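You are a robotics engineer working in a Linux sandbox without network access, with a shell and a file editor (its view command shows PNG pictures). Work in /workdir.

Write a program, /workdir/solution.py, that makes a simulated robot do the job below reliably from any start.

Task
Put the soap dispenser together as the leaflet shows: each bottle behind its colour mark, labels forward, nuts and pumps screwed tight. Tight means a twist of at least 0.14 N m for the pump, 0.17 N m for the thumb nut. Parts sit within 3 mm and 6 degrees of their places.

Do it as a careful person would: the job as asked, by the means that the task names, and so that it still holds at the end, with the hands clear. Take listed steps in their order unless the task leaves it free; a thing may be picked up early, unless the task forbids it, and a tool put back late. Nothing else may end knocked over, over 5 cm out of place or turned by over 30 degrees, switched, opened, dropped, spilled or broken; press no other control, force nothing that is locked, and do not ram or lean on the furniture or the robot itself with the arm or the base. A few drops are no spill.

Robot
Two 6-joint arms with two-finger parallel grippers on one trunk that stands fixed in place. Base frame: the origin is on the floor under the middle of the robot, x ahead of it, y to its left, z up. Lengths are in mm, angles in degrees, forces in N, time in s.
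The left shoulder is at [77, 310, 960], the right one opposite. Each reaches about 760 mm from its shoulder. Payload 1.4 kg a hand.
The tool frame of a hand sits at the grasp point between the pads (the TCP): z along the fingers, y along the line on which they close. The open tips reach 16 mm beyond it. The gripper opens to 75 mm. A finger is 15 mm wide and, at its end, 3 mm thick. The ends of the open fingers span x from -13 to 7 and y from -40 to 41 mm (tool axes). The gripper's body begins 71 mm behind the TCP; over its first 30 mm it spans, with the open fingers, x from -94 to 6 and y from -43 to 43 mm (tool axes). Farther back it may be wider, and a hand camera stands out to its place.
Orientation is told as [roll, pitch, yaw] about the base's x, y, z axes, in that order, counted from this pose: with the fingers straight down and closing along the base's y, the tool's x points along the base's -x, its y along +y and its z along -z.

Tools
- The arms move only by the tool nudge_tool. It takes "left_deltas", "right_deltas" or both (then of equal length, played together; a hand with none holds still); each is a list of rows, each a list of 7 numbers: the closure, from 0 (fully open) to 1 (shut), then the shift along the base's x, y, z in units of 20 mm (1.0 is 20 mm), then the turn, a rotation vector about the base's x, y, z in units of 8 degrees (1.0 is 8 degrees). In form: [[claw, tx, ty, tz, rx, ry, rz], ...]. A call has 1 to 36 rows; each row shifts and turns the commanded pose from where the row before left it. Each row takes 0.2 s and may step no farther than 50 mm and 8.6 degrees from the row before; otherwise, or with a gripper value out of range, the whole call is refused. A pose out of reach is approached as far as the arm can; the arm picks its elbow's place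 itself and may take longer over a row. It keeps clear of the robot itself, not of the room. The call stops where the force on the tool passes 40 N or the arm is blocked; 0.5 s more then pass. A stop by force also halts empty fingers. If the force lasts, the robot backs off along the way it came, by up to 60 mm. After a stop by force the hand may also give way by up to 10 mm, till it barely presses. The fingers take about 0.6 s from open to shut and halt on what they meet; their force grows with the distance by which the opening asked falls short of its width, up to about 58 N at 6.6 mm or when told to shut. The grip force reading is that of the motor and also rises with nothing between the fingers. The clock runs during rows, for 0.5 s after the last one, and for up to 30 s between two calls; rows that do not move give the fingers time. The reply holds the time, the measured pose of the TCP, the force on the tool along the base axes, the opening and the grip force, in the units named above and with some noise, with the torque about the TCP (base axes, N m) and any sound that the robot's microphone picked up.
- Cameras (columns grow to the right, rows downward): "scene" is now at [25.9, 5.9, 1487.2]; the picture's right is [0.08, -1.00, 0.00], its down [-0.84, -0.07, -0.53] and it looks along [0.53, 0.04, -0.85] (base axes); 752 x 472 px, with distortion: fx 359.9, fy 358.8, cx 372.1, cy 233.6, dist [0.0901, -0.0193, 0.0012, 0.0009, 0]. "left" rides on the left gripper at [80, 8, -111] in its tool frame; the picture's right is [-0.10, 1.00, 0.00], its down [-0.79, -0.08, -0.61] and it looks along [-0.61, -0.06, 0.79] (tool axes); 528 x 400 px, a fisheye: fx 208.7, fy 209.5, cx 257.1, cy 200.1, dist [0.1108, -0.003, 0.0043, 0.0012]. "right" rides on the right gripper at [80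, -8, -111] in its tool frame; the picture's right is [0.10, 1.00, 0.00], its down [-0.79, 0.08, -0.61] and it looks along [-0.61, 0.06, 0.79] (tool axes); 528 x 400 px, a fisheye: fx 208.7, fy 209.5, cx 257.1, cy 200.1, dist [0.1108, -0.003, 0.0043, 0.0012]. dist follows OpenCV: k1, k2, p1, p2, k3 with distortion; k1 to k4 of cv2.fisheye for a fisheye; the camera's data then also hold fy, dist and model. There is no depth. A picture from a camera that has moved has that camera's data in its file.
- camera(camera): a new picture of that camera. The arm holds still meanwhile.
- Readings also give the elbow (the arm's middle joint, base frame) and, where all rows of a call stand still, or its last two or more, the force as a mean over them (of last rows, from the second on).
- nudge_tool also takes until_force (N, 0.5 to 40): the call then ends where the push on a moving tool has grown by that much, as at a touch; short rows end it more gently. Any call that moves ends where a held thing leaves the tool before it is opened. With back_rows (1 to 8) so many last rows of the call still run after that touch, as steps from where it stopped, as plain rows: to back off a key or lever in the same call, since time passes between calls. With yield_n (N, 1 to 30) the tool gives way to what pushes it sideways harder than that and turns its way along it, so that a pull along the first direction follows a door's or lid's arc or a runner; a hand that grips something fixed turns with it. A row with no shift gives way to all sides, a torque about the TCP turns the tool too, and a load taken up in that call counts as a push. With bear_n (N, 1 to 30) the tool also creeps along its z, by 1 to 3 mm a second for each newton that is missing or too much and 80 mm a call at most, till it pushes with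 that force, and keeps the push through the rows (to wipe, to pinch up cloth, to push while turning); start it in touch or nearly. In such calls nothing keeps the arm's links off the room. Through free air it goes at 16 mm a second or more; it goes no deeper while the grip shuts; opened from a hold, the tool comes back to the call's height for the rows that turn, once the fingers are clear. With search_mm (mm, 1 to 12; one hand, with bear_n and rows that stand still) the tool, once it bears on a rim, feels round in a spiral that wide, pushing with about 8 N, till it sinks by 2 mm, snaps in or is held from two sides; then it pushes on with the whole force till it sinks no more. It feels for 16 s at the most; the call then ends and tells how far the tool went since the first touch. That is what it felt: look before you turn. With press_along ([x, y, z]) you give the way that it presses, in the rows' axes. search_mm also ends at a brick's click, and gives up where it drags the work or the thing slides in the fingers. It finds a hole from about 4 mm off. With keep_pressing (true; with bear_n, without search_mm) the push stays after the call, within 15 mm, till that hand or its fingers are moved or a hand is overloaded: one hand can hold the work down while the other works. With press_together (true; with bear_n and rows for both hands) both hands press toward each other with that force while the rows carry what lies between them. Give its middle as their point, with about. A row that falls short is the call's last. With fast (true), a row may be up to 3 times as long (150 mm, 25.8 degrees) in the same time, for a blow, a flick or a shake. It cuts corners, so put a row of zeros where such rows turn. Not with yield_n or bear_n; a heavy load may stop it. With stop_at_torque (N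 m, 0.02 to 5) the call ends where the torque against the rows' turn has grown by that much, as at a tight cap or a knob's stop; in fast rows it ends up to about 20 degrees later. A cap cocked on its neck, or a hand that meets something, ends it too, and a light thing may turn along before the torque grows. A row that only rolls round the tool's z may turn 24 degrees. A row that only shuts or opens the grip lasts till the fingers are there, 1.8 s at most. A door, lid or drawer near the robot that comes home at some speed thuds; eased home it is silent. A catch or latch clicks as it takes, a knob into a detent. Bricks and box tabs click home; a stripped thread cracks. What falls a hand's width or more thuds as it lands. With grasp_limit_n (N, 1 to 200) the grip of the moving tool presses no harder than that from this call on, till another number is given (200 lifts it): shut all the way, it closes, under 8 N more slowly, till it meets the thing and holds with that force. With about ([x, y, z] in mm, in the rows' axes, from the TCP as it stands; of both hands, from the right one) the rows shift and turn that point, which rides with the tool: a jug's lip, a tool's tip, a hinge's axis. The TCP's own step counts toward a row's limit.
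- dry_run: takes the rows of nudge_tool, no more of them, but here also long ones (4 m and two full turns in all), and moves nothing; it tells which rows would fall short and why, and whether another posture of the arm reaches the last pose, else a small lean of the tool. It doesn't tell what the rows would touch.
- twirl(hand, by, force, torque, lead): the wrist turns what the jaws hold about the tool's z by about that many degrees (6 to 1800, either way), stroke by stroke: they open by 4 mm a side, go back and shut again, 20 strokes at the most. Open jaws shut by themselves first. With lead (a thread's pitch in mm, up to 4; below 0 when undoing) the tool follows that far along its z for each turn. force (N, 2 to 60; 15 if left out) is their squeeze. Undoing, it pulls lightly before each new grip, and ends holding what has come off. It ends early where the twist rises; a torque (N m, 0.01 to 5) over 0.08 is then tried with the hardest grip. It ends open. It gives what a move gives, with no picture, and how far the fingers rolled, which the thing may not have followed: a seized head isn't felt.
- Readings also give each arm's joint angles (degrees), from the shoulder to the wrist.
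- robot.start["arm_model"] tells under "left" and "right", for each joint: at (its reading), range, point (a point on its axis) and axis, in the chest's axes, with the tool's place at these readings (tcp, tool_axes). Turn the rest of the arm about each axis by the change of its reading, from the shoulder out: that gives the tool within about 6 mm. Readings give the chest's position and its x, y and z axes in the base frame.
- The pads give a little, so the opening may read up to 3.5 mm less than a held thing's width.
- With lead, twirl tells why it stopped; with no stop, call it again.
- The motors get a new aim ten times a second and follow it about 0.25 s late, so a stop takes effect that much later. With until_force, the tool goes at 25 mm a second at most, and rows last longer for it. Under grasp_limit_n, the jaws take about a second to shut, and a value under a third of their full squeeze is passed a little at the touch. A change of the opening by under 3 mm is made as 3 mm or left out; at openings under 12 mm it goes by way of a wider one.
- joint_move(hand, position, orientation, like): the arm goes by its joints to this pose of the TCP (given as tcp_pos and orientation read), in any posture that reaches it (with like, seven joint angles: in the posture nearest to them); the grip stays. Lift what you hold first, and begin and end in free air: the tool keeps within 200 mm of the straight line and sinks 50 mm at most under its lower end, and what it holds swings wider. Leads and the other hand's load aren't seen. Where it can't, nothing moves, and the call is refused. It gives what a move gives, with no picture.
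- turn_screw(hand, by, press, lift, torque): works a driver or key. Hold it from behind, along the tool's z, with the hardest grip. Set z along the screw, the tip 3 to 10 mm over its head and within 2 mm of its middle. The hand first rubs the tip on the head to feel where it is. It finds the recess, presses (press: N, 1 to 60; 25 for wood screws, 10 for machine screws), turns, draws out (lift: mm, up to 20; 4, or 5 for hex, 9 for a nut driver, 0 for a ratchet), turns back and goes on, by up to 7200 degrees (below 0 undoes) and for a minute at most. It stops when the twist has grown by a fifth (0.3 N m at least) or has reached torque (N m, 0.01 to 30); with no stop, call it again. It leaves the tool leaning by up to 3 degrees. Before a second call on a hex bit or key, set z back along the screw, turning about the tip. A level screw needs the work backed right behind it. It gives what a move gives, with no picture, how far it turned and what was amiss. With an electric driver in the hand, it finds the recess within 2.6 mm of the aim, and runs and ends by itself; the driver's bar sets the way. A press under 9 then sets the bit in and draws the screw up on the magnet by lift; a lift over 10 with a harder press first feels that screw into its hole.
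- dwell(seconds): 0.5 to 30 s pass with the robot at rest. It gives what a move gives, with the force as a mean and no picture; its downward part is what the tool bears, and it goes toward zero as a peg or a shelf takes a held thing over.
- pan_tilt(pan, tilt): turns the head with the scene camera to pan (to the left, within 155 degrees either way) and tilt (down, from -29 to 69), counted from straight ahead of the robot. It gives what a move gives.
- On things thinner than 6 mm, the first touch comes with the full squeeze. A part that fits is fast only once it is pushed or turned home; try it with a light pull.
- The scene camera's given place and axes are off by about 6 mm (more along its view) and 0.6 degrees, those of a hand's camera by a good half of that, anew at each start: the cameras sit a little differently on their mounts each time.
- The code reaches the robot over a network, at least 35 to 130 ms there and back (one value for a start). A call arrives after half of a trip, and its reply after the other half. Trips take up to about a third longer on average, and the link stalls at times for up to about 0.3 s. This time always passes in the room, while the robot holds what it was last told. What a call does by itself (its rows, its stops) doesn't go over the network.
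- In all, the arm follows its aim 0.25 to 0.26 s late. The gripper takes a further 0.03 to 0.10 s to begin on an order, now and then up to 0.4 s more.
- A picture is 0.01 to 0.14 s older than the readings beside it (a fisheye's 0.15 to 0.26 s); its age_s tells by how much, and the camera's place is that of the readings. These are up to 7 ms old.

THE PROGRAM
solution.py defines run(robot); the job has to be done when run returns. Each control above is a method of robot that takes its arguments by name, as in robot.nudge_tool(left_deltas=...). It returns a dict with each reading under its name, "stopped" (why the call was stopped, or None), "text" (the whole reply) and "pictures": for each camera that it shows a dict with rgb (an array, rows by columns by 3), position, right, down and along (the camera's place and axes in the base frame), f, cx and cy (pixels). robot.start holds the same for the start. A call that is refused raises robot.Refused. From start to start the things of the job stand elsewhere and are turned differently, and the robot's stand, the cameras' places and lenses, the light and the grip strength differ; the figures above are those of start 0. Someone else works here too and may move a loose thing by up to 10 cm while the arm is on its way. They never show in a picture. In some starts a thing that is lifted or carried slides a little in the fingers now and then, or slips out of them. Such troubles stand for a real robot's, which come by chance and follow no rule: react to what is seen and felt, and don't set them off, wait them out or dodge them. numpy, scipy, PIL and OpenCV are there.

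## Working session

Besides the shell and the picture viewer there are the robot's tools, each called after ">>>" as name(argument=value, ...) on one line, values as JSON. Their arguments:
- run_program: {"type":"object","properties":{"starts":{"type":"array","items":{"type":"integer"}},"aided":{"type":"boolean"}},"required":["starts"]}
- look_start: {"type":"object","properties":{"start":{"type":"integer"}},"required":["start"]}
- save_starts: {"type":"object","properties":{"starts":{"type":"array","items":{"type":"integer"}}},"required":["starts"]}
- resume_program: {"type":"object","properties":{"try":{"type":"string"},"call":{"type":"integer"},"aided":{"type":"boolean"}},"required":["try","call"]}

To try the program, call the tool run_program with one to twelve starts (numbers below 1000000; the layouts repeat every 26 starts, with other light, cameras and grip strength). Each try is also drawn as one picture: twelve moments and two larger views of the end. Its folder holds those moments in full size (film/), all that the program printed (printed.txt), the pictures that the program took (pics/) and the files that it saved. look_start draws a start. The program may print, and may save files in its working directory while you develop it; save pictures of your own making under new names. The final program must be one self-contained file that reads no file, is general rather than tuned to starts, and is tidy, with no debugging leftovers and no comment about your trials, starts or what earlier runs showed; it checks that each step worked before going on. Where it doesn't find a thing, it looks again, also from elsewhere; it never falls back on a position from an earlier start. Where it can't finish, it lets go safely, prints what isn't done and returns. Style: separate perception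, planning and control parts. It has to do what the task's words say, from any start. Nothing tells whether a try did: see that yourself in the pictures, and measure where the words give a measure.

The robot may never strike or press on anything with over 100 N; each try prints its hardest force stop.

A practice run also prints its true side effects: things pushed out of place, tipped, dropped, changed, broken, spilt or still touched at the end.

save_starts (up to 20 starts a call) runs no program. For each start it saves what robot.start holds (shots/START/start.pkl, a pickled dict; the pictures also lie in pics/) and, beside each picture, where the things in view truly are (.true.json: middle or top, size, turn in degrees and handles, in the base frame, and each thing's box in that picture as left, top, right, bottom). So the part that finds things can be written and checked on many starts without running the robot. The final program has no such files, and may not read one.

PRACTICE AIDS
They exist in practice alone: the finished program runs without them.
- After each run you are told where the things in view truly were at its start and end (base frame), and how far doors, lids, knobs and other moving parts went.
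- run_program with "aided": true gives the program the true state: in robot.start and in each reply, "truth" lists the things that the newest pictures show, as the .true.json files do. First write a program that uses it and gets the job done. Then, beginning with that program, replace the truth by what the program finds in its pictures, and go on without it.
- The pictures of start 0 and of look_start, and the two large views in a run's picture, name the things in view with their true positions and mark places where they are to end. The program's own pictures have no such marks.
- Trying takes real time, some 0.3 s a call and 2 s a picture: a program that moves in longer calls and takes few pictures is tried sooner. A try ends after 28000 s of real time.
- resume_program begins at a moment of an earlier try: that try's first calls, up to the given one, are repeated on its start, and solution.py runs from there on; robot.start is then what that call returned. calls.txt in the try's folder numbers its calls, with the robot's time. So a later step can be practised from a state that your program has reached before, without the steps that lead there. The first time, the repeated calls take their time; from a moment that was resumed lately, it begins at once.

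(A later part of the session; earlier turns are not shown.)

```bash
cd /workdir; cat src/m6_plan.py; cat src/m7_arm.py
```

```text
# ==================================================================================================
# Planning: grasps, routes, views and the holder's place
# ==================================================================================================

FINGER_SECTIONS = ((16, -6, 2.5), (6, -14, 4), (-4, -23, 5.5), (-14, -32, 7), (-28, -44, 13),
                   (-44, -60, 20), (-62, -78, 25))        # z, least x and thickness of a finger
CRUISE = 910.0            # at this height an empty hand passes over any part, wherever that has got to
FULL_OPENING = 75.0
STEEPEST = 66.0           # the most that a hand leans

# How a kind of part is handled. A grip is a point and a yaw in the part's frame, and a lean to the
# side. The pads bear so far beyond the TCP. The hand lines up so far above the grip, lifts the part
# by so much, and opens so wide to take it and to let it go.
Kind = namedtuple("Kind", "grips tilts pad width force above lift opening")
KINDS = {
    "holder": Kind([((0, ROW - 27, 30), yaw, 0) for yaw in (0, 180)]
                   + [((x, ROW, 30), yaw, 0) for x in (-PITCH / 2, PITCH / 2) for yaw in (90, 270)],
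                   range(0, 31, 10), 8, 5.0, 200, 20, 22, 23),
    "bottle": Kind([((0, 0, 105), yaw, 0) for yaw in range(0, 360, 15)], range(0, 41, 8), 6, 21.6, 30, 28, 35, 40),
    "plate": Kind([((0, 0, 2), yaw, 0) for yaw in (0, 180)], range(0, 41, 5), 11, 42.0, 40, 16, 40, 55),
    "nut": Kind([((0, 0, 11.5), yaw, 0) for yaw in range(0, 360, 30)], range(0, 41, 10), 9, 24.0, 40, 18, 40, 42),
    "pump": Kind([((0, 0, 13), yaw, 0) for yaw in (90, 270, 75, 105, 255, 285)], range(10, 46, 5),
                 10, 29.6, 35, 25, 72, 46),
    "pan": Kind([((0, 0, 12.5), yaw, side) for side in (0, -16, 16) for yaw in (0, 180)], range(-10, 31, 10),
                12, 40.0, 25, 22, 40, 48)}



def all_round(heights, step):
    return [((0, 0, z), yaw, 0) for z in heights for yaw in range(0, 360, step)]


def either_way(least, most):
    return [sense * tilt for tilt in range(least, most + 1, 10) for sense in (-1, 1)]


# More ways to take a part, for when it has fallen or stands awkwardly.
RESCUES = {
    "bottle": [Kind(all_round((35, 70), 90), either_way(20, 140), 6, 2 * BOTTLE_HALF, 25, 42, 45, 70),
               KINDS["bottle"]._replace(grips=all_round((106,), 15), tilts=either_way(0, 90), lift=45)],
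    "plate": [KINDS["plate"]._replace(grips=[((x, 0, 2), yaw, 0) for x in range(-72, 73, 24) for yaw in (0, 180)],
                                      tilts=either_way(0, 60))],
    "nut": [KINDS["nut"]._replace(grips=all_round((10,), 30), tilts=either_way(0, 180), above=22)],
    "pump": [KINDS["pump"]._replace(grips=all_round((12,), 15), tilts=either_way(20, 110), above=30, opening=58)],
    "pan": [KINDS["pan"]._replace(grips=[((x, 0, 10), yaw, 0) for x in (0, -30, 30) for yaw in (0, 180)],
                                  tilts=either_way(0, 60), opening=56)]}
PAN_RUB = KINDS["pan"]._replace(pad=16, opening=14)

# A screwed part's pitch, and its height in the holder when tight. It is turned by a grip so far up,
# in steps no larger than the chunk near the end. For the way back the open hand rises by so much.
Thread = namedtuple("Thread", "pitch seat grip pad tilts chunk rise")
THREADS = {"nut": Thread(1.0, POST_TOP + PLATE[2], 11.5, 9, (0, 10, 20), 18, 0),
           "pump": Thread(3.3, 109.7, 15, 12, (10, 15, 20), 13, 38)}

Way = namedtuple("Way", "seat poses cost")    # where a part is to end, and the poses that lead there
# A take's grasp is the tool's pose in the part's frame; the pads turn the part square as they shut.
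Take = namedtuple("Take", "rating hand kind grasp square")
Plan = namedtuple("Plan", Take._fields + ("way",))
Strokes = namedtuple("Strokes", "hand tilt first last")


def kind_of(name):
    return KINDS[family(name)]


def hand_points(opening):
    """Points on the fingers, the gripper's body and the camera, in the tool frame."""
    fingers = [(x, side * (opening / 2 + out), z) for z, least, thick in FINGER_SECTIONS for side in (-1, 1)
               for x in np.linspace(least, 8, 2 + (8 - least) // 14)
               for out in (0, np.interp(x, (least, -6), (min(thick, 3 - z / 6), thick)) if least < -6 else thick)]
    return np.vstack([fingers, grid(np.linspace(-94, 6, 9), np.linspace(-45, 45, 7), [-71, -86, -101, -140]),
                      grid([30, 45, 60, 75, 90, 104], [-28, -14, 0, 14, 28], [-92, -135])])


def comfort(world, hand, tools, points, solids):
    """How well an arm can take these tool poses: 0 at best, minus infinity if out of reach or blocked."""
    steepest = np.arccos(min(1.0, *(-tool[2, 2] for tool in tools))) / DEGREE
    if steepest > STEEPEST:
        return -np.inf
    room = 15.0
    for tool in tools:
        room = min(room, joint_room(world.motor_joints(hand, tool)))
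        if room < 2:
            return -np.inf
    at_tips = points[:, 2] > -20
    body, tips = (clearance(np.vstack([carry(tool, some) for tool in tools]), solids)
                  for some in (points[~at_tips], points[at_tips]))
    if body < 1 or tips < -6:
        return -np.inf
    return room - 15 + min(body - 15, 0) + min(tips - 3, 0) - 0.5 * max(steepest - 45, 0)


def grasp_pose(point, yaw, tilt, pad):
    """The tool pose that has its pads, so far beyond the TCP, on this point.

    The fingers close along y turned by the yaw. They tilt about that line, so the pads stay upright.
    """
    return upright(*point, yaw) @ turned(y=-tilt) @ DOWN @ moved(z=-pad)


def way_up(tool):
    """The direction nearest to the vertical in which open fingers pass a part without sweeping across it."""
    up = AXES[2] - tool[2, 1] * tool[:3, 1]
    return up / (length(up) + 1e-9)


def work_area(world):
    """A function that tells how far points lie outside the holder, the boards and the table between them."""
    corners = [carry(world.pose(name), grid([-1, 1], [-1, 1], [0]) * (BASE if name == "holder" else BOARD))[:, :2]
               for name in world.shapes if name not in PARTS]
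    hull = cv2.convexHull(np.vstack(corners).astype(np.float32))[:, 0]
    sides = np.roll(hull, -1, 0) - hull
    outward = sides[:, ::-1] * (1, -1) / length(sides)[:, None]
    return lambda points: (points[..., :2] @ outward.T - (hull * outward).sum(1)).max(-1)


def overhang(beyond, tool, points):
    """The cost of a hand reaching low over the edge of the work area, where unknown things stand."""
    points = carry(tool, points)
    return 0.15 * max(0, beyond(points[points[:, 2] < tool[2, 3] + 60]).max())


def takes(world, name, kinds):
    """The grasps by which a hand can get at a part, the best first."""
    pose, solids, beyond, found = world.pose(name), world.solids(), work_area(world), []
    for kind in kinds:
        points = hand_points(kind.opening)
        for (point, yaw, side), tilt, hand in itertools.product(kind.grips, kind.tilts, SIDE):
            square = grasp_pose(point, yaw, tilt, kind.pad)
            grasp = about(point, turned(x=side)) @ square
            tool = pose @ grasp
            above = moved(*way_up(tool) * max(kind.lift, kind.above + 15)) @ tool
            rating = comfort(world, hand, [above, tool], points, solids)
            if rating > -np.inf:
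                rating -= 0.15 * lean(pose @ square) + 55 * abs(tool[2, 1]) + overhang(beyond, tool, points)
                rating -= 0.3 * abs(point[0]) * (name in PARTS)
                found.append(Take(rating, hand, kind, grasp, square))
    return sorted(found, key=lambda take: -take.rating)


def choose_grasp(world, name, ways, kinds):
    """The take and the way that suit both the place where a part is and where it is to go, or None."""
    others, beyond, best, plan = world.solids(name), work_area(world), -np.inf, None
    ways = [way for way in ways if name == "holder" or clearance(carry(way.poses[0], world.shapes[name].points), others) > 6]
    for take in takes(world, name, kinds):
        points = hand_points(take.kind.opening)
        for way in ways:
            if take.rating - way.cost > best + 1:
                tools = [pose @ take.square for pose in way.poses]
                total = take.rating - way.cost + comfort(world, take.hand, tools, points, others)
                if total > best and total - overhang(beyond, tools[-1], points) > best:
                    best, plan = total - overhang(beyond, tools[-1], points), Plan(*take, way)
    return plan


def resting_ways(world, name):
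    """Ways down to free places: upright or, as a stopgap, lying with its top to the side or toward the robot."""
    shape, here, beyond = world.shapes[name], world.pose(name)[:3, 3], work_area(world)
    others, free = world.solids(name), []
    hand = min(SIDE, key=lambda hand: length(here - shoulder(hand)))

    def effort(spot):
        return 0.02 * length(spot - here) + 0.03 * abs(length(spot[:2] - shoulder(hand)[:2]) - 330)

    for spot in sorted(grid(np.arange(200, 560, 20), np.arange(-400, 640, 20), [TABLE]), key=effort):
        if len(free) < 10 and beyond(spot) < -25 and all(length(spot - other) > 45 for other in free):
            around = spot + grid([-22, 22], [-22, 22], [0])
            levels = {ground(world, point) for point in around}
            if len(levels) == 1 and clearance(around + (0, 0, max(levels) - TABLE + 12), others) > 11:
                free.append(spot)
    stances = [(turned(z=yaw), 0.0) for yaw in range(0, 360, 20) if family(name) != "pump"]
    if family(name) in ("bottle", "nut", "pump"):
        stances += [(turned(z=yaw) @ turned(y=-90) @ turned(z=spin), 60 + abs(abs(yaw) - 45) / 3)
                    for yaw in range(-120, 121, 20) for spin in range(0, 360, 90)]
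    ways = []
    for spot, (stance, cost) in itertools.product(free, stances):
        pose = upright(*spot[:2], 0, bearing(hand, spot)) @ stance @ moved(*-shape.middle)
        pose = moved(z=ground(world, spot) - carry(pose, shape.points)[:, 2].min()) @ pose
        if clearance(carry(moved(z=12) @ pose, shape.points), others) > 11:
            ways.append(Way(pose, [moved(z=45) @ pose, pose], cost + effort(spot)))
    return sorted(ways, key=lambda way: way.cost)


def choose_strokes(world, name):
    """The hand, tilt and range of yaws that give the longest strokes round a screwed part."""
    thread, others = THREADS[family(name)], world.solids(name)
    middle, points = world.pose(name)[:3, 3], hand_points(kind_of(name).opening)
    heights = (middle[2] + thread.grip + max(thread.rise, 20), TABLE + thread.seat + thread.grip)
    best, strokes = 0.0, None
    for hand in SIDE:
        for tilt in thread.tilts:
            run = []
            for yaw in bearing(hand, middle) + np.arange(-130, 131, 5):
                tools = [grasp_pose((*middle[:2], z), yaw, tilt, thread.pad) for z in heights]
                run = run + [yaw] if comfort(world, hand, tools, points, others) > -22 else []
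                if run and run[-1] - run[0] - 1.5 * tilt > best:
                    best, strokes = run[-1] - run[0] - 1.5 * tilt, Strokes(hand, tilt, run[-1], run[0])
    if strokes is None:
        raise Trouble(f"no hand can turn the {name}")
    return strokes


def to_polar(hand, pose):
    """A tool pose as radius, bearing and height about the shoulder, and yaw against that bearing, pitch and roll."""
    (roll, pitch, yaw), way = orientation(pose), bearing(hand, pose[:3, 3])
    return np.array([length(pose[:2, 3] - shoulder(hand)[:2]), way, pose[2, 3], wrap(yaw - way), pitch, roll])


def from_polar(hand, polar):
    radius, way, z, yaw, pitch, roll = polar
    return (upright(*shoulder(hand)[:2], z, way) @ upright(radius, 0, 0, yaw)
            @ turned(y=pitch) @ turned(x=roll) @ DOWN)


def polar_line(a, b, step):
    span = max(length(np.r_[b[0] - a[0], (b[1] - a[1]) * 7, b[2] - a[2]]), 4 * abs(b[3:] - a[3:]).max())
    return [a + (b - a) * share for share in eased(1 + int(span / step))]


def parking_pose(hand):
    return from_polar(hand, (290, 62 * SIDE[hand], 985, 0, -12, 0))


def plan_route(world, hand, goal):
    """Tool poses, one for each row, that lead up from where the hand is, across, and down to the goal."""
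    held, points = world.held(hand), hand_points(world.openings[hand])
    if held:
        points = np.vstack([points, carry(world.pose(held, hand), world.shapes[held].points)])
    solids = world.solids(held)
    ends = [to_polar(hand, world.pose(hand)), to_polar(hand, goal)]
    needed = min(1.5, joint_room(world.joints[hand]) - 1)

    def reachable(polar):
        return joint_room(world.motor_joints(hand, from_polar(hand, polar))) > needed

    def raised(polar, z):
        while polar[2] + 1 < z and reachable(polar + min(10, z - polar[2]) * np.eye(6)[2]):
            polar = polar + min(10, z - polar[2]) * np.eye(6)[2]
        return polar

    def rate(stops):
        line = stops[:1] + [polar for a, b in zip(stops, stops[1:]) for polar in polar_line(a, b, 14)]
        if not all(map(reachable, line[1:-1])):
            return -np.inf
        return clearance(np.vstack([carry(from_polar(hand, polar), points) for polar in line]), solids)

    lowest = max(ends[0][2], ends[1][2])
    levels = [(z, raised(ends[0], z), raised(ends[1], z)) for z in lowest + np.arange(0, max(20, 1030 - lowest), 20)]
    enough = min(GOOD_CLEARANCE, *(rate([end]) for end in levels[-1][1:])) - 2
    if length(goal[:2, 3] - world.pose(hand)[:2, 3]) > 50:
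        levels.sort(key=lambda level: max(0, CRUISE - level[0]))

    def choices():
        for _, a, b in levels:
            yield [a, b]
        chance = np.random.default_rng(0)
        for _ in range(600):
            z, a, b = levels[chance.integers(len(levels))]
            middle = a + (b - a) * chance.uniform(0, 1, 6)
            middle += chance.uniform((-110, -15, 0, 0, -15, -15), (30, 15, 0, 0, 15, 15))
            middle[2] = z
            yield [a, middle, b]

    best, stops = -np.inf, None
    for count, choice in enumerate(choices()):
        rating = rate(choice)
        if rating > best + 1:
            best, stops = rating, choice
        if best > max(enough - count / 25, min(3, enough)):
            break
    if best < min(3, enough):
        raise Trouble(f"there is no clear way for the {hand} arm")
    stops = [ends[0], *stops, ends[1]]
    return [from_polar(hand, polar) for a, b in zip(stops, stops[1:]) if abs(a - b).max() > 0.01
            for polar in polar_line(a, b, 22)]


def viewing_pose(hand, point, tilt, spin):
    """A tool pose at this point, with the fingers tilted away from the shoulder and spun about their length."""
    return upright(*point, bearing(hand, point)) @ turned(y=-tilt) @ turned(z=spin) @ DOWN


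def choose_view(watch, hand, place, worth):
    """The tool pose near a place whose view is worth most. It stays on the near side of the farthest part."""
    world = watch.world
    farthest = max(pose[0, 3] for _, pose in world.solids())
    points = grid(place[0] + np.arange(-160, 81, 60), place[1] + np.arange(-140, 141, 70), [880, 940])
    tools = [viewing_pose(hand, point, tilt, spin) for point in points[points[:, 0] < farthest]
             for tilt in (0, 20) for spin in (0, -50, 50, -100, 100)]
    tools = [tool for tool in tools if joint_room(joints_at(hand, tool)) > 10]
    worths = np.array([worth(watch.imagine(hand, tool)) for tool in tools])
    for i in np.argsort(-worths, kind="stable"):
        if worths[i] > 0 and clearance(carry(tools[i], hand_points(FULL_OPENING)), world.solids()) > 22:
            return tools[i]
    return None


def spots(places, points):
    """Where points of the holder would lie for each of many places (x, y, yaw)."""
    cos, sin = np.cos(places[:, 2:] * DEGREE), np.sin(places[:, 2:] * DEGREE)
    x, y = np.transpose(points)
    return np.stack([places[:, :1] + cos * x - sin * y, places[:, 1:2] + sin * x + cos * y], -1)


def reach_margin(places):
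    """By how much each place of the holder is within reach of both arms.

    The left arm has to turn upright over the necks and studs. The right arm has to reach them with
    its hand tilted, and it holds the plate best where that points at its shoulder.
    """
    row = spots(places, grid([-POST, -PITCH, 0, PITCH, POST], [ROW]))
    rays = row - shoulder("right")[:2]
    left, right = length(row - shoulder("left")[:2]), length(rays)
    askew = abs(wrap(np.arctan2(rays[:, 2, 1], rays[:, 2, 0]) / DEGREE - places[:, 2], 180))
    return np.min([560 - right[:, 1:4].max(1), 590 - right.max(1), 595 - askew - right[:, 2],
                   450 - left[:, 1:4].max(1), 490 - left.max(1), left.min(1) - 220], 0)


def choose_holder_place(world):
    """The nearest pose of the holder that both arms reach well, on the free table between the boards."""
    pose = world.pose("holder")
    here = np.array([*pose[:2, 3], heading(pose)])
    rim = np.vstack([grid(np.linspace(-1, 1, 9), [-1, 1]), grid([-1, 1], [-0.5, 0, 0.5])]) * BASE[:2]
    others = [name for name in world.shapes if name != "holder" and world.parent(name) is None]

    def gaps(places):
        points = np.pad(spots(places, rim).reshape(-1, 2), ((0, 0), (0, 1)))
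        each = [world.shapes[name].gap(carry(inverse(world.pose(name)), points) * (1, 1, 0) + (0, 0, 4))
                for name in others]
        return np.min(each, 0).reshape(len(places), -1).min(1)

    places = here + grid(np.arange(-200, 101, 10), np.arange(-140, 141, 10), np.arange(-90, 91, 6))
    effort = length(places[:, :2] - here[:2]) + 2 * abs(places[:, 2] - here[2])
    ratings = np.minimum(reach_margin(places), 15) - 0.03 * effort
    ratings[work_area(world)(spots(places, rim)).max(1) > 15] = -np.inf
    tight = min(8, gaps(here[None])[0] - 2)
    for some in np.array_split(places[np.argsort(-ratings)[:np.isfinite(ratings).sum()]], 200):
        free = gaps(some) > 12
        for share in (0.2, 0.4, 0.6, 0.8):
            free &= gaps(here + (some - here) * share) > tight
        if free.any():
            x, y, yaw = some[free.argmax()]
            return upright(x, y, TABLE, yaw)
    return pose


# ==================================================================================================
# Control: one arm
# ==================================================================================================

TRAVEL_STEP = np.array([4.0, 4, 4, 6, 6, 8])      # degrees of each joint in one row
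BACKSWING = np.array([0.9, 0.9, 0.9, 0.9, 1.2, 1.2])
FRICTION = np.array([[-0.38, -1.2, -0.85, -0.7, -0.65, -0.57], [0.38, 1.0, 0.7, 0.55, 0.6, 0.57]])


def joint_line(start, end):
    count = max(2, int(np.ceil((abs(end - start) / TRAVEL_STEP).max())))
    return [start + (end - start) * share for share in eased(count)]


def straight_line(start, end, step):
    span = max(length(end[:3, 3] - start[:3, 3]), 2.5 * length(turn_vector(inverse(start) @ end)))
    return [blend(start, end, share) for share in eased(max(2, int(np.ceil(span / step))))]


class Arm:
    """One arm. It is sent to true poses; the world model turns them into motor angles.

    A joint stops short of its command by its friction, so each command leads by what that joint
    was last seen to trail in that direction.
    """

    def __init__(self, robot, world, hand):
        self.robot, self.world, self.hand = robot, world, hand
        self.reply = robot.start
        self.command = read_pose(robot.start, hand)
        self.aim = self.joints.copy()
        self.way = np.ones(6)
        self.trail, self.unloaded_trail = FRICTION.copy(), FRICTION.copy()
        self.closure = 0.0

    @property
    def joints(self):
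        return self.world.joints[self.hand]

    @property
    def pose(self):
        return self.world.pose(self.hand)

    @property
    def opening(self):
        return self.reply[self.hand + "_gripper_width"]

    @property
    def twist(self):
        """The torque (N m) against a clockwise turn about the vertical."""
        return self.reply[self.hand + "_wrist_torque"][2]

    def _send(self, commands, rest, play, **options):
        """Play commanded joint angles, one row each unless a step is too long for a row."""
        rows = []
        for joints in commands:
            pose = tool_at(self.hand, np.clip(joints, LOWEST - 1, HIGHEST + 1))
            shift, turn = pose[:3, 3] - self.command[:3, 3], turn_vector(pose @ inverse(self.command))
            count = 1 + int(max(length(shift) / 49, length(turn) / 8.5))
            shift, turn = np.round(shift / count, 1), np.round(turn / count, 2)     # as the robot rounds them
            rows += [[self.closure, *(shift / 20).tolist(), *(turn / 8).tolist()]] * count
            self.command = frame(rotation(count * turn) @ self.command[:3, :3], self.command[:3, 3] + count * shift)
        rows += [[self.closure] + [0.0] * 6] * rest
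        for first in range(0, len(rows), 36):
            self._read(self.robot.nudge_tool(**{self.hand + "_deltas": rows[first:first + 36]}, **options), play)

    def _read(self, reply, play):
        self.reply, reading = reply, read_pose(reply, self.hand)
        self.world.arm_moved(self.hand, joints_at(self.hand, reading), play, self.opening)
        if reply["stopped"]:
            self.command, self.aim = reading, self.joints.copy()
            raise Trouble(f"the {self.hand} arm was stopped: {reply['stopped']}")

    def _restate_command(self):
        """Rows are relative. If the free arm is farther off than friction explains, name the commanded pose."""
        off = joints_at(self.hand, self.command) - self.joints
        if max((FRICTION[0] - off).max(), (off - FRICTION[1]).max()) > 0.8:
            with contextlib.suppress(self.robot.Refused):
                self._read(self.robot.joint_move(hand=self.hand, position=self.command[:3, 3].tolist(),
                                                 orientation=orientation(self.command).tolist(),
                                                 like=list(self.reply[self.hand + "_joint angles"])),
                           self.world.play[self.hand])

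    def _follow(self, path, free):
        """Go through these motor angles. In free air, learn from where the joints end."""
        play, commands, run = self.world.play[self.hand], [], np.zeros(6)
        for joints in path:
            onward = (joints - self.aim) * self.way
            step = self.way * np.where(onward > -0.1, np.maximum(onward, 0), onward)
            run = np.where(step * self.way < 0, 0, run) + abs(step)
            self.way = np.where(step * self.way < 0, -self.way, self.way)
            self.aim = self.aim + step
            play = np.clip(play + step / 0.2, -1, 1)
            commands.append(self.aim + self.trail[(self.way > 0).astype(int), range(6)])
        self._send(commands, 2 + free, play)
        if free and self.closure < 1:
            self._restate_command()
        if free:
            lag = np.clip(self.aim - self.joints, -1, 1)
            self.trail[(self.way > 0).astype(int), range(6)] += 0.6 * (run > 0.6) * lag
            self.trail = np.clip(self.trail, FRICTION - 1.6, FRICTION + 1.6)

    def _motor_joints(self, pose, play=np.zeros(6)):
        joints = self.world.motor_joints(self.hand, pose, play)
        if joint_room(joints) < min(-2, joint_room(self.joints) - 2):
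            raise Trouble(f"a pose is out of the {self.hand} arm's reach")
        return joints

    def move(self, poses, free=True):
        self._follow([self._motor_joints(pose) for pose in poses], free)

    def slide(self, start, end, step=5.0, free=True):
        self.move(straight_line(start, end, step), free)

    def withdraw(self, shift):
        """Move by this shift, or as much of it as is within reach. Returns by how much the arm fell short of that."""
        poses = [self.pose, *straight_line(self.pose, moved(*shift) @ self.pose, 9.0)]
        rooms = [joint_room(self.world.motor_joints(self.hand, pose)) for pose in poses[1:]]
        poses = poses[:1 + (np.minimum.accumulate(rooms) > 0).sum()]
        self.move(poses[1:], free=self.closure < 1)
        return length(poses[-1][:3, 3] - self.pose[:3, 3])

    def settle(self, pose):
        """Come to a pose from a little above it, with every joint moving, so that none is left stuck."""
        way = self._motor_joints(pose) - self.world.motor_joints(self.hand, moved(z=12) @ pose)
        way = np.where(abs(way) > 0.25, np.sign(way), (1, 1, 1, 1, -1, 1)) * np.maximum(abs(way), BACKSWING)
        end = self._motor_joints(pose, np.sign(way))
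        self._follow(joint_line(self.aim, end - way) + [end - way * share for share in np.linspace(1, 0, 5)], True)

    def relax(self):
        """Stop pushing on what the hand touches."""
        slack = self.joints + FRICTION.mean(0)
        self._send(joint_line(joints_at(self.hand, self.command), slack), 2, self.world.play[self.hand])
        self.aim = self.joints.copy()

    def open(self, opening):
        closure = float(np.clip(1 - opening / FULL_OPENING, 0, 1))
        if closure != self.closure:
            if self.closure == 1:
                self.trail = self.unloaded_trail.copy()
            self.closure = closure
            self._send([], 3, self.world.play[self.hand])

    def shut(self, force):
        self.closure, self.unloaded_trail = 1.0, self.trail.copy()
        self._send([], 3, self.world.play[self.hand], grasp_limit_n=force)
```

```bash
cd /workdir; cat src/m3_vision.py src/m4_world.py
```

```text
# ==================================================================================================
# Perception: pictures
# ==================================================================================================

GAMMA = 2.2
CLEAR_EDGE = 0.035        # the contrast at which an edge counts by half
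PAINTS = {                # ranges of log brightness against the picture's median, log red / green, log blue / green
    "orange": ((-9, 0.55, -9), (9, 9, -0.9)), "green": ((-9, -9, -9), (9, -0.4, -0.4)),
    "white": ((-0.6, -0.15, -0.5), (9, 0.32, 0.12)), "grey": ((-1.2, -0.25, -0.26), (9, 0.25, 0.28)),
    "brass": ((-1.5, -0.15, -9), (9, 0.95, -0.52)), "black": ((-99, -9, -9), (-0.8, 9, 9))}
Outline = namedtuple("Outline", "points pixels normals weights share")


def picture_pose(picture):
    u, _, v = np.linalg.svd(np.array([picture["right"], picture["down"], picture["along"]], float).T)
    return frame(u @ v, picture["position"])


def colour_cast(tones):
    """The tint of light and camera, taken from the least warm surfaces in a picture."""
    tints = tones[tones[:, 0] > -1.5][::7, 1:]
    order = np.argsort(tints[:, 0] - tints[:, 1])
    return np.median(tints[order[len(order) // 20:len(order) // 4]], 0)


class View:
    """One picture with its lens, its edges and the pose that its camera is believed to have."""

    def __init__(self, picture, camera):
        self.camera, self.pose = camera, picture_pose(picture)
        self.focal = np.array([picture["f"], picture["fy"]])
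        self.centre = np.array([picture["cx"], picture["cy"]])
        self.lens, self.fisheye = [float(k) for k in picture["dist"]], picture["model"] == "fisheye"
        self.light = cv2.GaussianBlur((picture["rgb"].astype(np.float32) / 255) ** GAMMA, (0, 0), 0.6)
        self.valid = np.zeros(self.light.shape[:2], np.uint8)
        self.valid[3:-3, 3:-3] = 1
        if self.fisheye:
            rows, columns = np.indices(self.valid.shape)
            self.valid[np.hypot(columns - self.centre[0], rows - self.centre[1]) > 1.25 * self.focal[0]] = 0
        self.free = self.valid.copy()
        red, green, blue = cv2.split(self.light)
        grey = (red + green + blue) / 3
        self.middle = np.median(grey[self.valid > 0])
        self.gain = 1 / GAMMA / self.middle / (cv2.GaussianBlur(grey, (0, 0), 1) / self.middle + 0.08) ** 0.77
        channels = np.dstack([grey, 1.2 * (red - blue), 1.6 * green - 0.8 * (red + blue)])
        self.slopes = [cv2.Sobel(channels, cv2.CV_32F, *way, ksize=3) / 8 for way in ((1, 0), (0, 1))]
        red, green, blue = cv2.split(self.light + 0.01 * self.middle)
        self.tones = np.log(np.dstack([grey / self.middle + 0.01, red / green, blue / green]))
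        self.tones[..., 1:] -= colour_cast(self.tones[self.valid > 0])
        self._edge_maps = {}

    def cover(self, fingers):
        """Blind the view where the gripper is; the fingers' corners are given in the base frame."""
        hand = np.zeros_like(self.free)
        for corners in fingers:
            corners = np.insert(corners, 4, 1.6 * corners[4] - 0.6 * corners[5], 0)
            shares = np.linspace(0, 1, 4)[None, :, None]
            rim = corners[:, None] * (1 - shares) + np.roll(corners, -1, 0)[:, None] * shares
            cv2.fillPoly(hand, [np.rint(self.project(rim.reshape(-1, 3))).astype(np.int32)], 1)
        hand[int(min(self.project(corners[3])[1] for corners in fingers)) - 2:] = 1
        self.free = self.valid & (1 - cv2.dilate(hand, np.ones((7, 7), np.uint8)))

    def through_lens(self, points):
        """Pixels of points in the camera's own frame."""
        x, y, z = points[..., 0], points[..., 1], points[..., 2]
        k = self.lens
        if self.fisheye:
            off = np.sqrt(x * x + y * y) + 1e-9
            angle = np.arctan2(off, z)
            s = angle * angle
            scale = angle * (1 + s * (k[0] + s * (k[1] + s * (k[2] + s * k[3])))) / off
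            x, y = x * scale, y * scale
        else:
            x, y = x / np.maximum(z, 1e-3), y / np.maximum(z, 1e-3)
            s = np.minimum(x * x + y * y, 4)
            scale = 1 + s * (k[0] + s * (k[1] + s * k[4]))
            x, y = (x * scale + 2 * k[2] * x * y + k[3] * (s + 2 * x * x),
                    y * scale + 2 * k[3] * x * y + k[2] * (s + 2 * y * y))
        return np.stack([x, y], -1) * self.focal + self.centre

    def project(self, points):
        return self.through_lens((points - self.pose[:3, 3]) @ self.pose[:3, :3])

    def pixel_size(self, point):
        return length(point - self.pose[:3, 3]) / self.focal[0]

    def index(self, pixels):
        rows, columns = self.valid.shape
        return (np.clip(pixels[..., 1] + 0.5, 0, rows - 1).astype(int),
                np.clip(pixels[..., 0] + 0.5, 0, columns - 1).astype(int))

    @staticmethod
    def sample(image, pixels, order=cv2.INTER_LINEAR):
        return cv2.remap(image, pixels.astype(np.float32), None, order)

    def paint_share(self, paint, points):
        """The share of these points (the last but one index) that show a paint; unseen ones count by half."""
        at, (low, high) = self.index(self.project(points)), PAINTS[paint]
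        return np.where(self.free[at], ((self.tones[at] > low) & (self.tones[at] < high)).all(-1), 0.5).mean(-1)

    def unhidden(self, points, others):
        shown = np.ones(len(points), bool)
        for shape, pose in others:
            into = inverse(pose)
            shown &= ~shape.hides(carry(into, self.pose[:3, 3]), carry(into, points))
        return shown

    def outline(self, shape, pose, others=(), region=None):
        """A part's visible edge samples (points in its own frame), with the share of it in sight."""
        local, tangents, weights = shape.edges(carry(inverse(pose), self.pose[:3, 3]))
        points = carry(pose, local)
        pixels = self.project(points)
        along = (self.project(points + 0.1 * tangents @ pose[:3, :3].T) - pixels) / 0.1
        stretch = length(along) + 1e-12
        keep = stretch * self.pixel_size(points) > 0.25
        weights = weights * np.minimum(1, stretch * shape.spacing / 2.5)
        whole = weights[keep].sum() + 1e-9
        keep &= (self.free if region is None else region)[self.index(pixels)] > 0
        keep &= (points - self.pose[:3, 3]) @ self.pose[:3, 2] > 0
        keep[keep] = self.unhidden(points[keep], others)
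        normals = along[:, ::-1] * (-1, 1) / stretch[:, None]
        return Outline(local[keep], pixels[keep], normals[keep], weights[keep], weights[keep].sum() / whole)

    def edges_near(self, outline, reach, region):
        """For each sample, the offsets and strengths of the four best edges across it."""
        steps = np.arange(-reach - 1, reach + 1.01, 0.5)
        normals = outline.normals[:, None]
        tangents = normals[..., ::-1] * (1, -1)
        pixels = outline.pixels[:, None] + steps[:, None] * normals
        gx, gy = (sum(self.sample(slope, pixels + aside * tangents, cv2.INTER_CUBIC) for aside in (-1, 0, 1)) / 3
                  for slope in self.slopes)
        across = length(gx * normals[..., :1] + gy * normals[..., 1:])
        along = length(gx * tangents[..., :1] + gy * tangents[..., 1:])[:, 1:-1]
        before, here, after, pixels = across[:, :-2], across[:, 1:-1], across[:, 2:], pixels[:, 1:-1]
        peak = (here > before) & (here >= after) & (region[self.index(pixels)] > 0)
        offsets = steps[1:-1] + peak * 0.25 * (before - after) / np.minimum(before - 2 * here + after, -1e-9)
        contrast = np.maximum(here - 1.2 * along, 0) * self.sample(self.gain, pixels)
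        strengths = peak * contrast ** 2 / (contrast ** 2 + CLEAR_EDGE ** 2)
        best = np.argsort(-strengths, 1)[:, :4]
        return np.take_along_axis(offsets, best, 1), np.take_along_axis(strengths, best, 1)

    def edge_maps(self, spread):
        """For twelve directions, how much an edge within so many pixels stands out from the clutter."""
        if spread not in self._edge_maps:
            maps, (gx, gy) = [], self.slopes
            disc = cv2.getStructuringElement(cv2.MORPH_ELLIPSE, (2 * spread + 1,) * 2)
            for angle in np.arange(12) * np.pi / 12:
                c, s = np.float32(np.cos(angle)), np.float32(np.sin(angle))
                contrast = np.maximum(length(gx * c + gy * s) - 2 * length(gy * c - gx * s), 0) * self.gain
                strength = contrast ** 2 / (contrast ** 2 + CLEAR_EDGE ** 2) * self.free
                strength = cv2.GaussianBlur(cv2.dilate(strength, disc), (0, 0), 0.5 + 0.4 * spread)
                maps.append((strength - 0.6 * cv2.blur(strength, (6 * spread + 9,) * 2)) * self.free)
            self._edge_maps[spread] = np.array(maps)
        return self._edge_maps[spread]

    def edge_score(self, pixels, normals, weights, spread):
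        """How well each of many placings (the first index of pixels) of an outline meets edges."""
        directions = np.rint(np.arctan2(normals[:, 1], normals[:, 0]) / np.pi * 12).astype(int) % 12
        return self.edge_maps(spread)[(directions, *self.index(pixels))] @ weights / weights.sum()

    def pixel_slopes(self, points, normals):
        """Pixels moved along each normal for a millimetre along each base axis."""
        ahead, behind = (self.project(points[:, None] + step * AXES) for step in (0.05, -0.05))
        return ((ahead - behind) * normals[:, None]).sum(2) / 0.1

    def aimed(self, points, normals, weights, span):
        """The camera pose, within so many degrees of the believed one, that best puts points on edges."""
        local = carry(inverse(self.pose), points)
        ahead = local.mean(0) / length(local.mean(0))
        right = np.cross(AXES[1], ahead) / length(np.cross(AXES[1], ahead))
        steps = np.arange(-np.ceil(span / 0.7), span / 0.7 + 1) * 0.7
        swings = np.array([rotation(a * right + b * np.cross(ahead, right)) for a in steps for b in steps])
        trials = []
        for closer in (-12, 0, 12) if span > 4 else (0,):
            for roll in (-5, -2.5, 0, 2.5, 5) if span > 4 else (0,):
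                turns = swings @ rotation(roll * ahead)
                scores = self.edge_score(self.through_lens((local - closer * ahead) @ turns), normals, weights, 2)
                trials.append((scores.max(), frame(turns[scores.argmax()], closer * ahead)))
        return self.pose @ max(trials, key=lambda trial: trial[0])[1]


# ==================================================================================================
# Perception: where everything is
# ==================================================================================================

# Means and spreads of an arm's errors. Five rows go by joint: offset, sag per N m, backlash, scale
# error per 50 degrees, and a rest that changes with posture. The last is the pose of its mounting.
ARM_MEANS = np.array([[0, 0, 0, 0, 0, 0], [0, 0.1, -0.05, 0.3, 0.5, -1.0],
                      [-0.16, -0.07, -0.04, -0.07, -0.15, -0.21], [0, -0.3, 0, 0, 0, -0.07],
                      [0, 0, 0, 0, 0, 0], [0, -1.5, -1.5, 0, -1.0, 0]])
ARM_SPREADS = np.array([[1.0, 1.2, 1.5, 2.0, 2.0, 2.0], [0, 0.15, 0.25, 0.6, 1.2, 0.6],
                        [0.04, 0.04, 0.04, 0.04, 0.04, 0.05], [0.15, 0.5, 0.3, 0.5, 0.6, 0.1],
                        [0.07, 0.07, 0.09, 0.12, 0.14, 0.14], [9, 3, 3, 0.25, 0.3, 0.3]])
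MID_POSTURE = np.array([0, 15, 100, 55, 0, 0])
HAND_CAMERA_SPREAD = (3.5, 2.5, 3.5, 0.35, 0.35, 0.35)
SCENE_CAMERA_SPREAD = (6, 6, 10, 0.6, 0.6, 0.6)
DOUBTFUL = 0.3            # an outline that meets edges less than this is left out of a fit

Node = namedtuple("Node", "parent home slots")
Match = namedtuple("Match", "quality share weakest")


def spread_on_plane(shift, yaw):
    return np.array([shift, shift, 0, 0, 0, yaw], float)


def turn_columns(points, axes):
    """The twists (about the base origin) of one degree round each of these axes."""
    return np.vstack([np.cross(points, axes).T * DEGREE, axes.T])


def offset_frame(home, offset):
    return frame(rotation(offset[3:]) @ home[:3, :3], home[:3, 3] + offset[:3])


class World:
    """A tree of frames whose errors share one Kalman filter.

    The roots are the base (None) and the two tools ("left", "right"). A part hangs on the base,
    on the holder once it is fitted, or on a tool while it is held.
    """

    def __init__(self, start):
        self.state, self.covariance = np.zeros(0), np.zeros((0, 0))
        self.nodes, self.shapes = {}, {}
        self.arm_slots, self.joints, self.play, self.openings = {}, {}, {}, {}
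        for hand in SIDE:
            self.arm_slots[hand] = self._allot(36)
            self._reset(self.arm_slots[hand], ARM_MEANS.ravel(), ARM_SPREADS.ravel())
            tool = read_pose(start, hand)
            self.joints[hand], self.play[hand] = joints_at(hand, tool), np.zeros(6)
            self.openings[hand] = start[hand + "_gripper_width"]
            mount = inverse(tool) @ picture_pose(start["pictures"][hand])
            self.put(hand + " camera", mount, HAND_CAMERA_SPREAD, hand)
            self.put(hand + " fingers", frame(), np.zeros(6), hand)

    def copy(self):
        other = copy.copy(self)
        other.__dict__ = {name: value.copy() for name, value in self.__dict__.items()}
        return other

    def _allot(self, count):
        self.state, self.covariance = np.pad(self.state, (0, count)), np.pad(self.covariance, (0, count))
        return np.arange(len(self.state) - count, len(self.state))

    def _reset(self, slots, values, spreads):
        self.state[slots] = values
        self.covariance[slots] = self.covariance[:, slots] = 0
        self.covariance[slots, slots] = np.square(spreads)

    # ---- frames

    def put(self, name, pose, spread, parent=None, shape=None):
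        """Believe anew that a thing has this pose in its parent's frame."""
        slots = self.nodes[name].slots if name in self.nodes else self._allot(6)
        self.nodes[name] = Node(parent, pose, slots)
        self._reset(slots, 0, spread)
        if shape is not None:
            self.shapes[name] = shape

    def loosen(self, name, spread):
        self.displace(name, 0, np.diag(spread))

    def displace(self, name, offset, doubts):
        """Believe that a thing has moved by this offset, give or take any mix of these further offsets."""
        slots = self.nodes[name].slots
        self.state[slots] += offset
        self.covariance[np.ix_(slots, slots)] += doubts.T @ doubts

    def forget(self, name):
        self.shapes.pop(name, None)

    def parent(self, name):
        return self.nodes[name].parent

    def held(self, hand):
        return next((name for name in self.shapes if self.parent(name) == hand), None)

    def pose(self, name, within=None):
        if within is not None:
            return inverse(self.pose(within)) @ self.pose(name)
        if name is None:
            return frame()
        if name in SIDE:
            return self.true_links(name, self.joints[name], self.play[name])[-1] @ TOOL
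        node = self.nodes[name]
        return self.pose(node.parent) @ offset_frame(node.home, self.state[node.slots])

    def jacobian(self, name):
        """The twist of a frame, about the base origin, for a unit of each state."""
        if name is None:
            return np.zeros((6, len(self.state)))
        if name in SIDE:
            J, slots = self.jacobian(None), self.arm_slots[name]
            joints, play = self.joints[name], self.play[name]
            columns = turn_columns(*joint_axes(self.true_links(name, joints, play)))
            J[:, slots[:30]] = np.hstack([columns * row for row in self._factors(name, joints, play)])
            J[:, slots[30:]] = np.hstack([np.eye(6, 3), turn_columns(shoulder(name), AXES)])
            return J
        node = self.nodes[name]
        J, axes = self.jacobian(node.parent), self.pose(node.parent)[:3, :3]
        J[:3, node.slots[:3]] = axes
        J[:, node.slots[3:]] = turn_columns(self.pose(name)[:3, 3], axes.T)
        return J

    def relative_jacobian(self, name, other, point):
        J = self.jacobian(name) - self.jacobian(other)
        J[:3] += np.cross(J[3:].T, point).T * DEGREE
        return J

    def doubt(self, name, other):
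        """Standard deviations of one frame's pose against another's, along and about the base axes."""
        J = self.relative_jacobian(name, other, self.pose(name)[:3, 3])
        return np.sqrt(np.maximum(np.diag(J @ self.covariance @ J.T), 0))

    # ---- arms

    @staticmethod
    def _factors(hand, joints, play):
        return np.array([np.ones(6), weight_torques(link_frames(hand, joints)), play,
                         (joints - MID_POSTURE) / 50, np.ones(6)])

    def _joint_errors(self, hand, joints, play):
        return (self.state[self.arm_slots[hand][:30]].reshape(5, 6) * self._factors(hand, joints, play)).sum(0)

    def _mounting(self, hand):
        home = moved(*shoulder(hand))
        return offset_frame(home, self.state[self.arm_slots[hand][30:]]) @ inverse(home)

    def true_links(self, hand, joints, play):
        mounting = self._mounting(hand)
        return [mounting @ T for T in link_frames(hand, joints + self._joint_errors(hand, joints, play))]

    def motor_joints(self, hand, pose, play=np.zeros(6)):
        """The joint readings at which the tool truly has this pose."""
        joints = true = joints_at(hand, inverse(self._mounting(hand)) @ pose)
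        for _ in range(3):
            joints = true - self._joint_errors(hand, joints, play)
        return joints

    def arm_moved(self, hand, joints, play, opening):
        travel = length(joints - self.joints[hand]) + 2 * length(play - self.play[hand])
        kept, slots = np.exp(-travel / 40), self.arm_slots[hand][24:30]
        self.state[slots] *= kept
        self.covariance[slots] *= kept
        self.covariance[:, slots] *= kept
        self.covariance[slots, slots] += (1 - kept ** 2) * ARM_SPREADS[4] ** 2
        self.joints[hand], self.play[hand], self.openings[hand] = joints, play, opening

    # ---- pictures

    def doubt_camera(self, camera):
        """Allow for a camera aiming somewhat off where it is believed to."""
        hand = self.parent(camera)
        slots = self.arm_slots[hand][24:30] if hand else self.nodes[camera].slots[3:]
        self.covariance[slots, slots] += 0.5 ** 2

    def view(self, picture, camera):
        view = View(picture, camera + " camera")
        if camera not in SIDE and (view.camera not in self.nodes
                                   or abs(self.nodes[view.camera].home - view.pose)[:3, :3].max() > 0.01):
            self.put(view.camera, view.pose, SCENE_CAMERA_SPREAD)
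        view.pose = self.pose(view.camera)
        if camera in SIDE:
            self._fit(view, {camera + " fingers": finger_shape(camera, self.openings[camera])}, region=view.valid)
            view.cover([carry(self.pose(camera), corners) for corners in finger_corners(camera, self.openings[camera])])
        return view

    def solids(self, *without):
        things = [(shape, self.pose(name)) for name, shape in self.shapes.items() if name not in without]
        return [(DECK, frame()), *things]

    def observe(self, view, without=()):
        """Learn from a picture. Returns how well each thing in it matched, and how much of it showed."""
        view.pose = self.pose(view.camera)
        shapes = {name: shape for name, shape in self.shapes.items()
                  if name not in without and view.outline(shape, self.pose(name)).weights.sum() > 4}
        return self._fit(view, shapes, guess=self._first_guess(view, shapes))

    def adjust(self, view, name):
        """Fit one thing, which is nearly where it is believed to be."""
        return self._fit(view, {name: self.shapes[name]}).get(name, Match(0.0, 0.0, 0.0))

    def _first_guess(self, view, shapes):
        """Where the camera's aim is too uncertain for a local fit, search for it."""
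        names = [name for name in shapes if self.parent(name) not in SIDE]
        if not names:
            return None
        span = min(self.doubt(name, view.camera)[:3].max() / view.pixel_size(self.pose(name)[:3, 3])
                   for name in names) / view.focal[0] / DEGREE * 3
        outlines = [view.outline(shapes[name], self.pose(name), self.solids(name)) for name in names]
        points = np.vstack([carry(self.pose(name), o.points) for name, o in zip(names, outlines)])
        if span < 1.2 or len(points) < 40:
            return None
        some = slice(None, None, 1 + len(points) // 400)
        aimed = view.aimed(points[some], np.vstack([o.normals for o in outlines])[some],
                           np.concatenate([o.weights for o in outlines])[some], min(span, 9))
        change, middle = view.pose @ inverse(aimed), points.mean(0)
        J = np.mean([self.relative_jacobian(name, view.camera, middle) for name in names], 0)
        spread = J @ self.covariance @ J.T + np.diag([1, 1, 1, 1.5, 1.5, 1.5]) ** 2
        twist = np.r_[carry(change, middle) - middle, turn_vector(change)]
        return self.state + self.covariance @ J.T @ np.linalg.solve(spread, twist)

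    def _fit(self, view, shapes, guess=None, region=None):
        """An iterated Kalman update on the outlines' distances from edges, from coarse to fine."""
        region = view.free if region is None else region
        prior, covariance, matches = self.state, self.covariance, {}
        self.state = prior if guess is None else guess
        for blur in (4, 2.5, 1.5, 1, 0.7):
            view.pose = self.pose(view.camera)
            outlines = {name: view.outline(shape, self.pose(name), self.solids(name) if name in self.shapes else (),
                                           region) for name, shape in shapes.items()}
            outlines = {name: o for name, o in outlines.items() if len(o.points) > 5}
            edges = {name: view.edges_near(o, int(np.ceil(2.5 * blur)), region) for name, o in outlines.items()}
            for _ in range(3 if outlines else 0):
                view.pose = self.pose(view.camera)
                size = 6 * len(outlines)
                J, information, pull = np.zeros((size, len(prior))), np.zeros((size, size)), np.zeros(size)
                for i, (name, outline) in enumerate(outlines.items()):
                    at, pose = slice(6 * i, 6 * i + 6), self.pose(name)
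                    J[at] = self.relative_jacobian(name, view.camera, pose[:3, 3])
                    information[at, at], pull[at], matches[name] = edge_evidence(view, pose, outline, *edges[name], blur)
                gain = self.covariance @ J.T @ np.linalg.inv(np.eye(size) + information @ J @ self.covariance @ J.T)
                self.state = prior + gain @ (pull + information @ J @ (self.state - prior))
                covariance = self.covariance - gain @ information @ J @ self.covariance
        self.covariance = (covariance + covariance.T) / 2
        view.pose = self.pose(view.camera)
        return matches


def edge_evidence(view, pose, outline, offsets, strengths, blur):
    """What the edges near an outline say of a part's twist: information, pull, and the match's quality."""
    points = carry(pose, outline.points)
    offsets = offsets - ((view.project(points) - outline.pixels) * outline.normals).sum(1)[:, None]
    votes = strengths * np.exp(-0.5 * (offsets / blur) ** 2)
    total = votes.sum(1)
    weights = outline.weights * total / (total + 0.15)
    quality = weights.sum() / outline.weights.sum()
    met, whole = (outline.normals.T * w @ outline.normals + 0.01 * np.eye(2) for w in (weights, outline.weights))
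    match = Match(quality, outline.share, np.linalg.eigvals(np.linalg.solve(whole, met)).real.min())
    weights = weights / (1 + blur ** 2) * (quality > DOUBTFUL)
    slopes = view.pixel_slopes(points, outline.normals)
    rows = np.hstack([slopes, np.cross(points - pose[:3, 3], slopes) * DEGREE])
    information = rows.T @ (rows * weights[:, None])
    pull = 1.3 * rows.T @ (weights * (votes * offsets).sum(1) / (total + 1e-9))
    # The model's own errors do not average out over the samples: they set a floor, most of all in depth.
    middle = points.mean(0)
    sight, size = middle - view.pose[:3, 3], length(points - middle).mean() + 2
    floor = 0.2 * view.pixel_size(middle)
    noise = np.diag([floor] * 3 + [floor / size / DEGREE] * 3) ** 2
    noise[:3, :3] += np.outer(sight, sight) * (0.8 * floor / size) ** 2
    damping = np.linalg.inv(np.eye(6) + information @ noise)
    return damping @ information, damping @ pull, match
```

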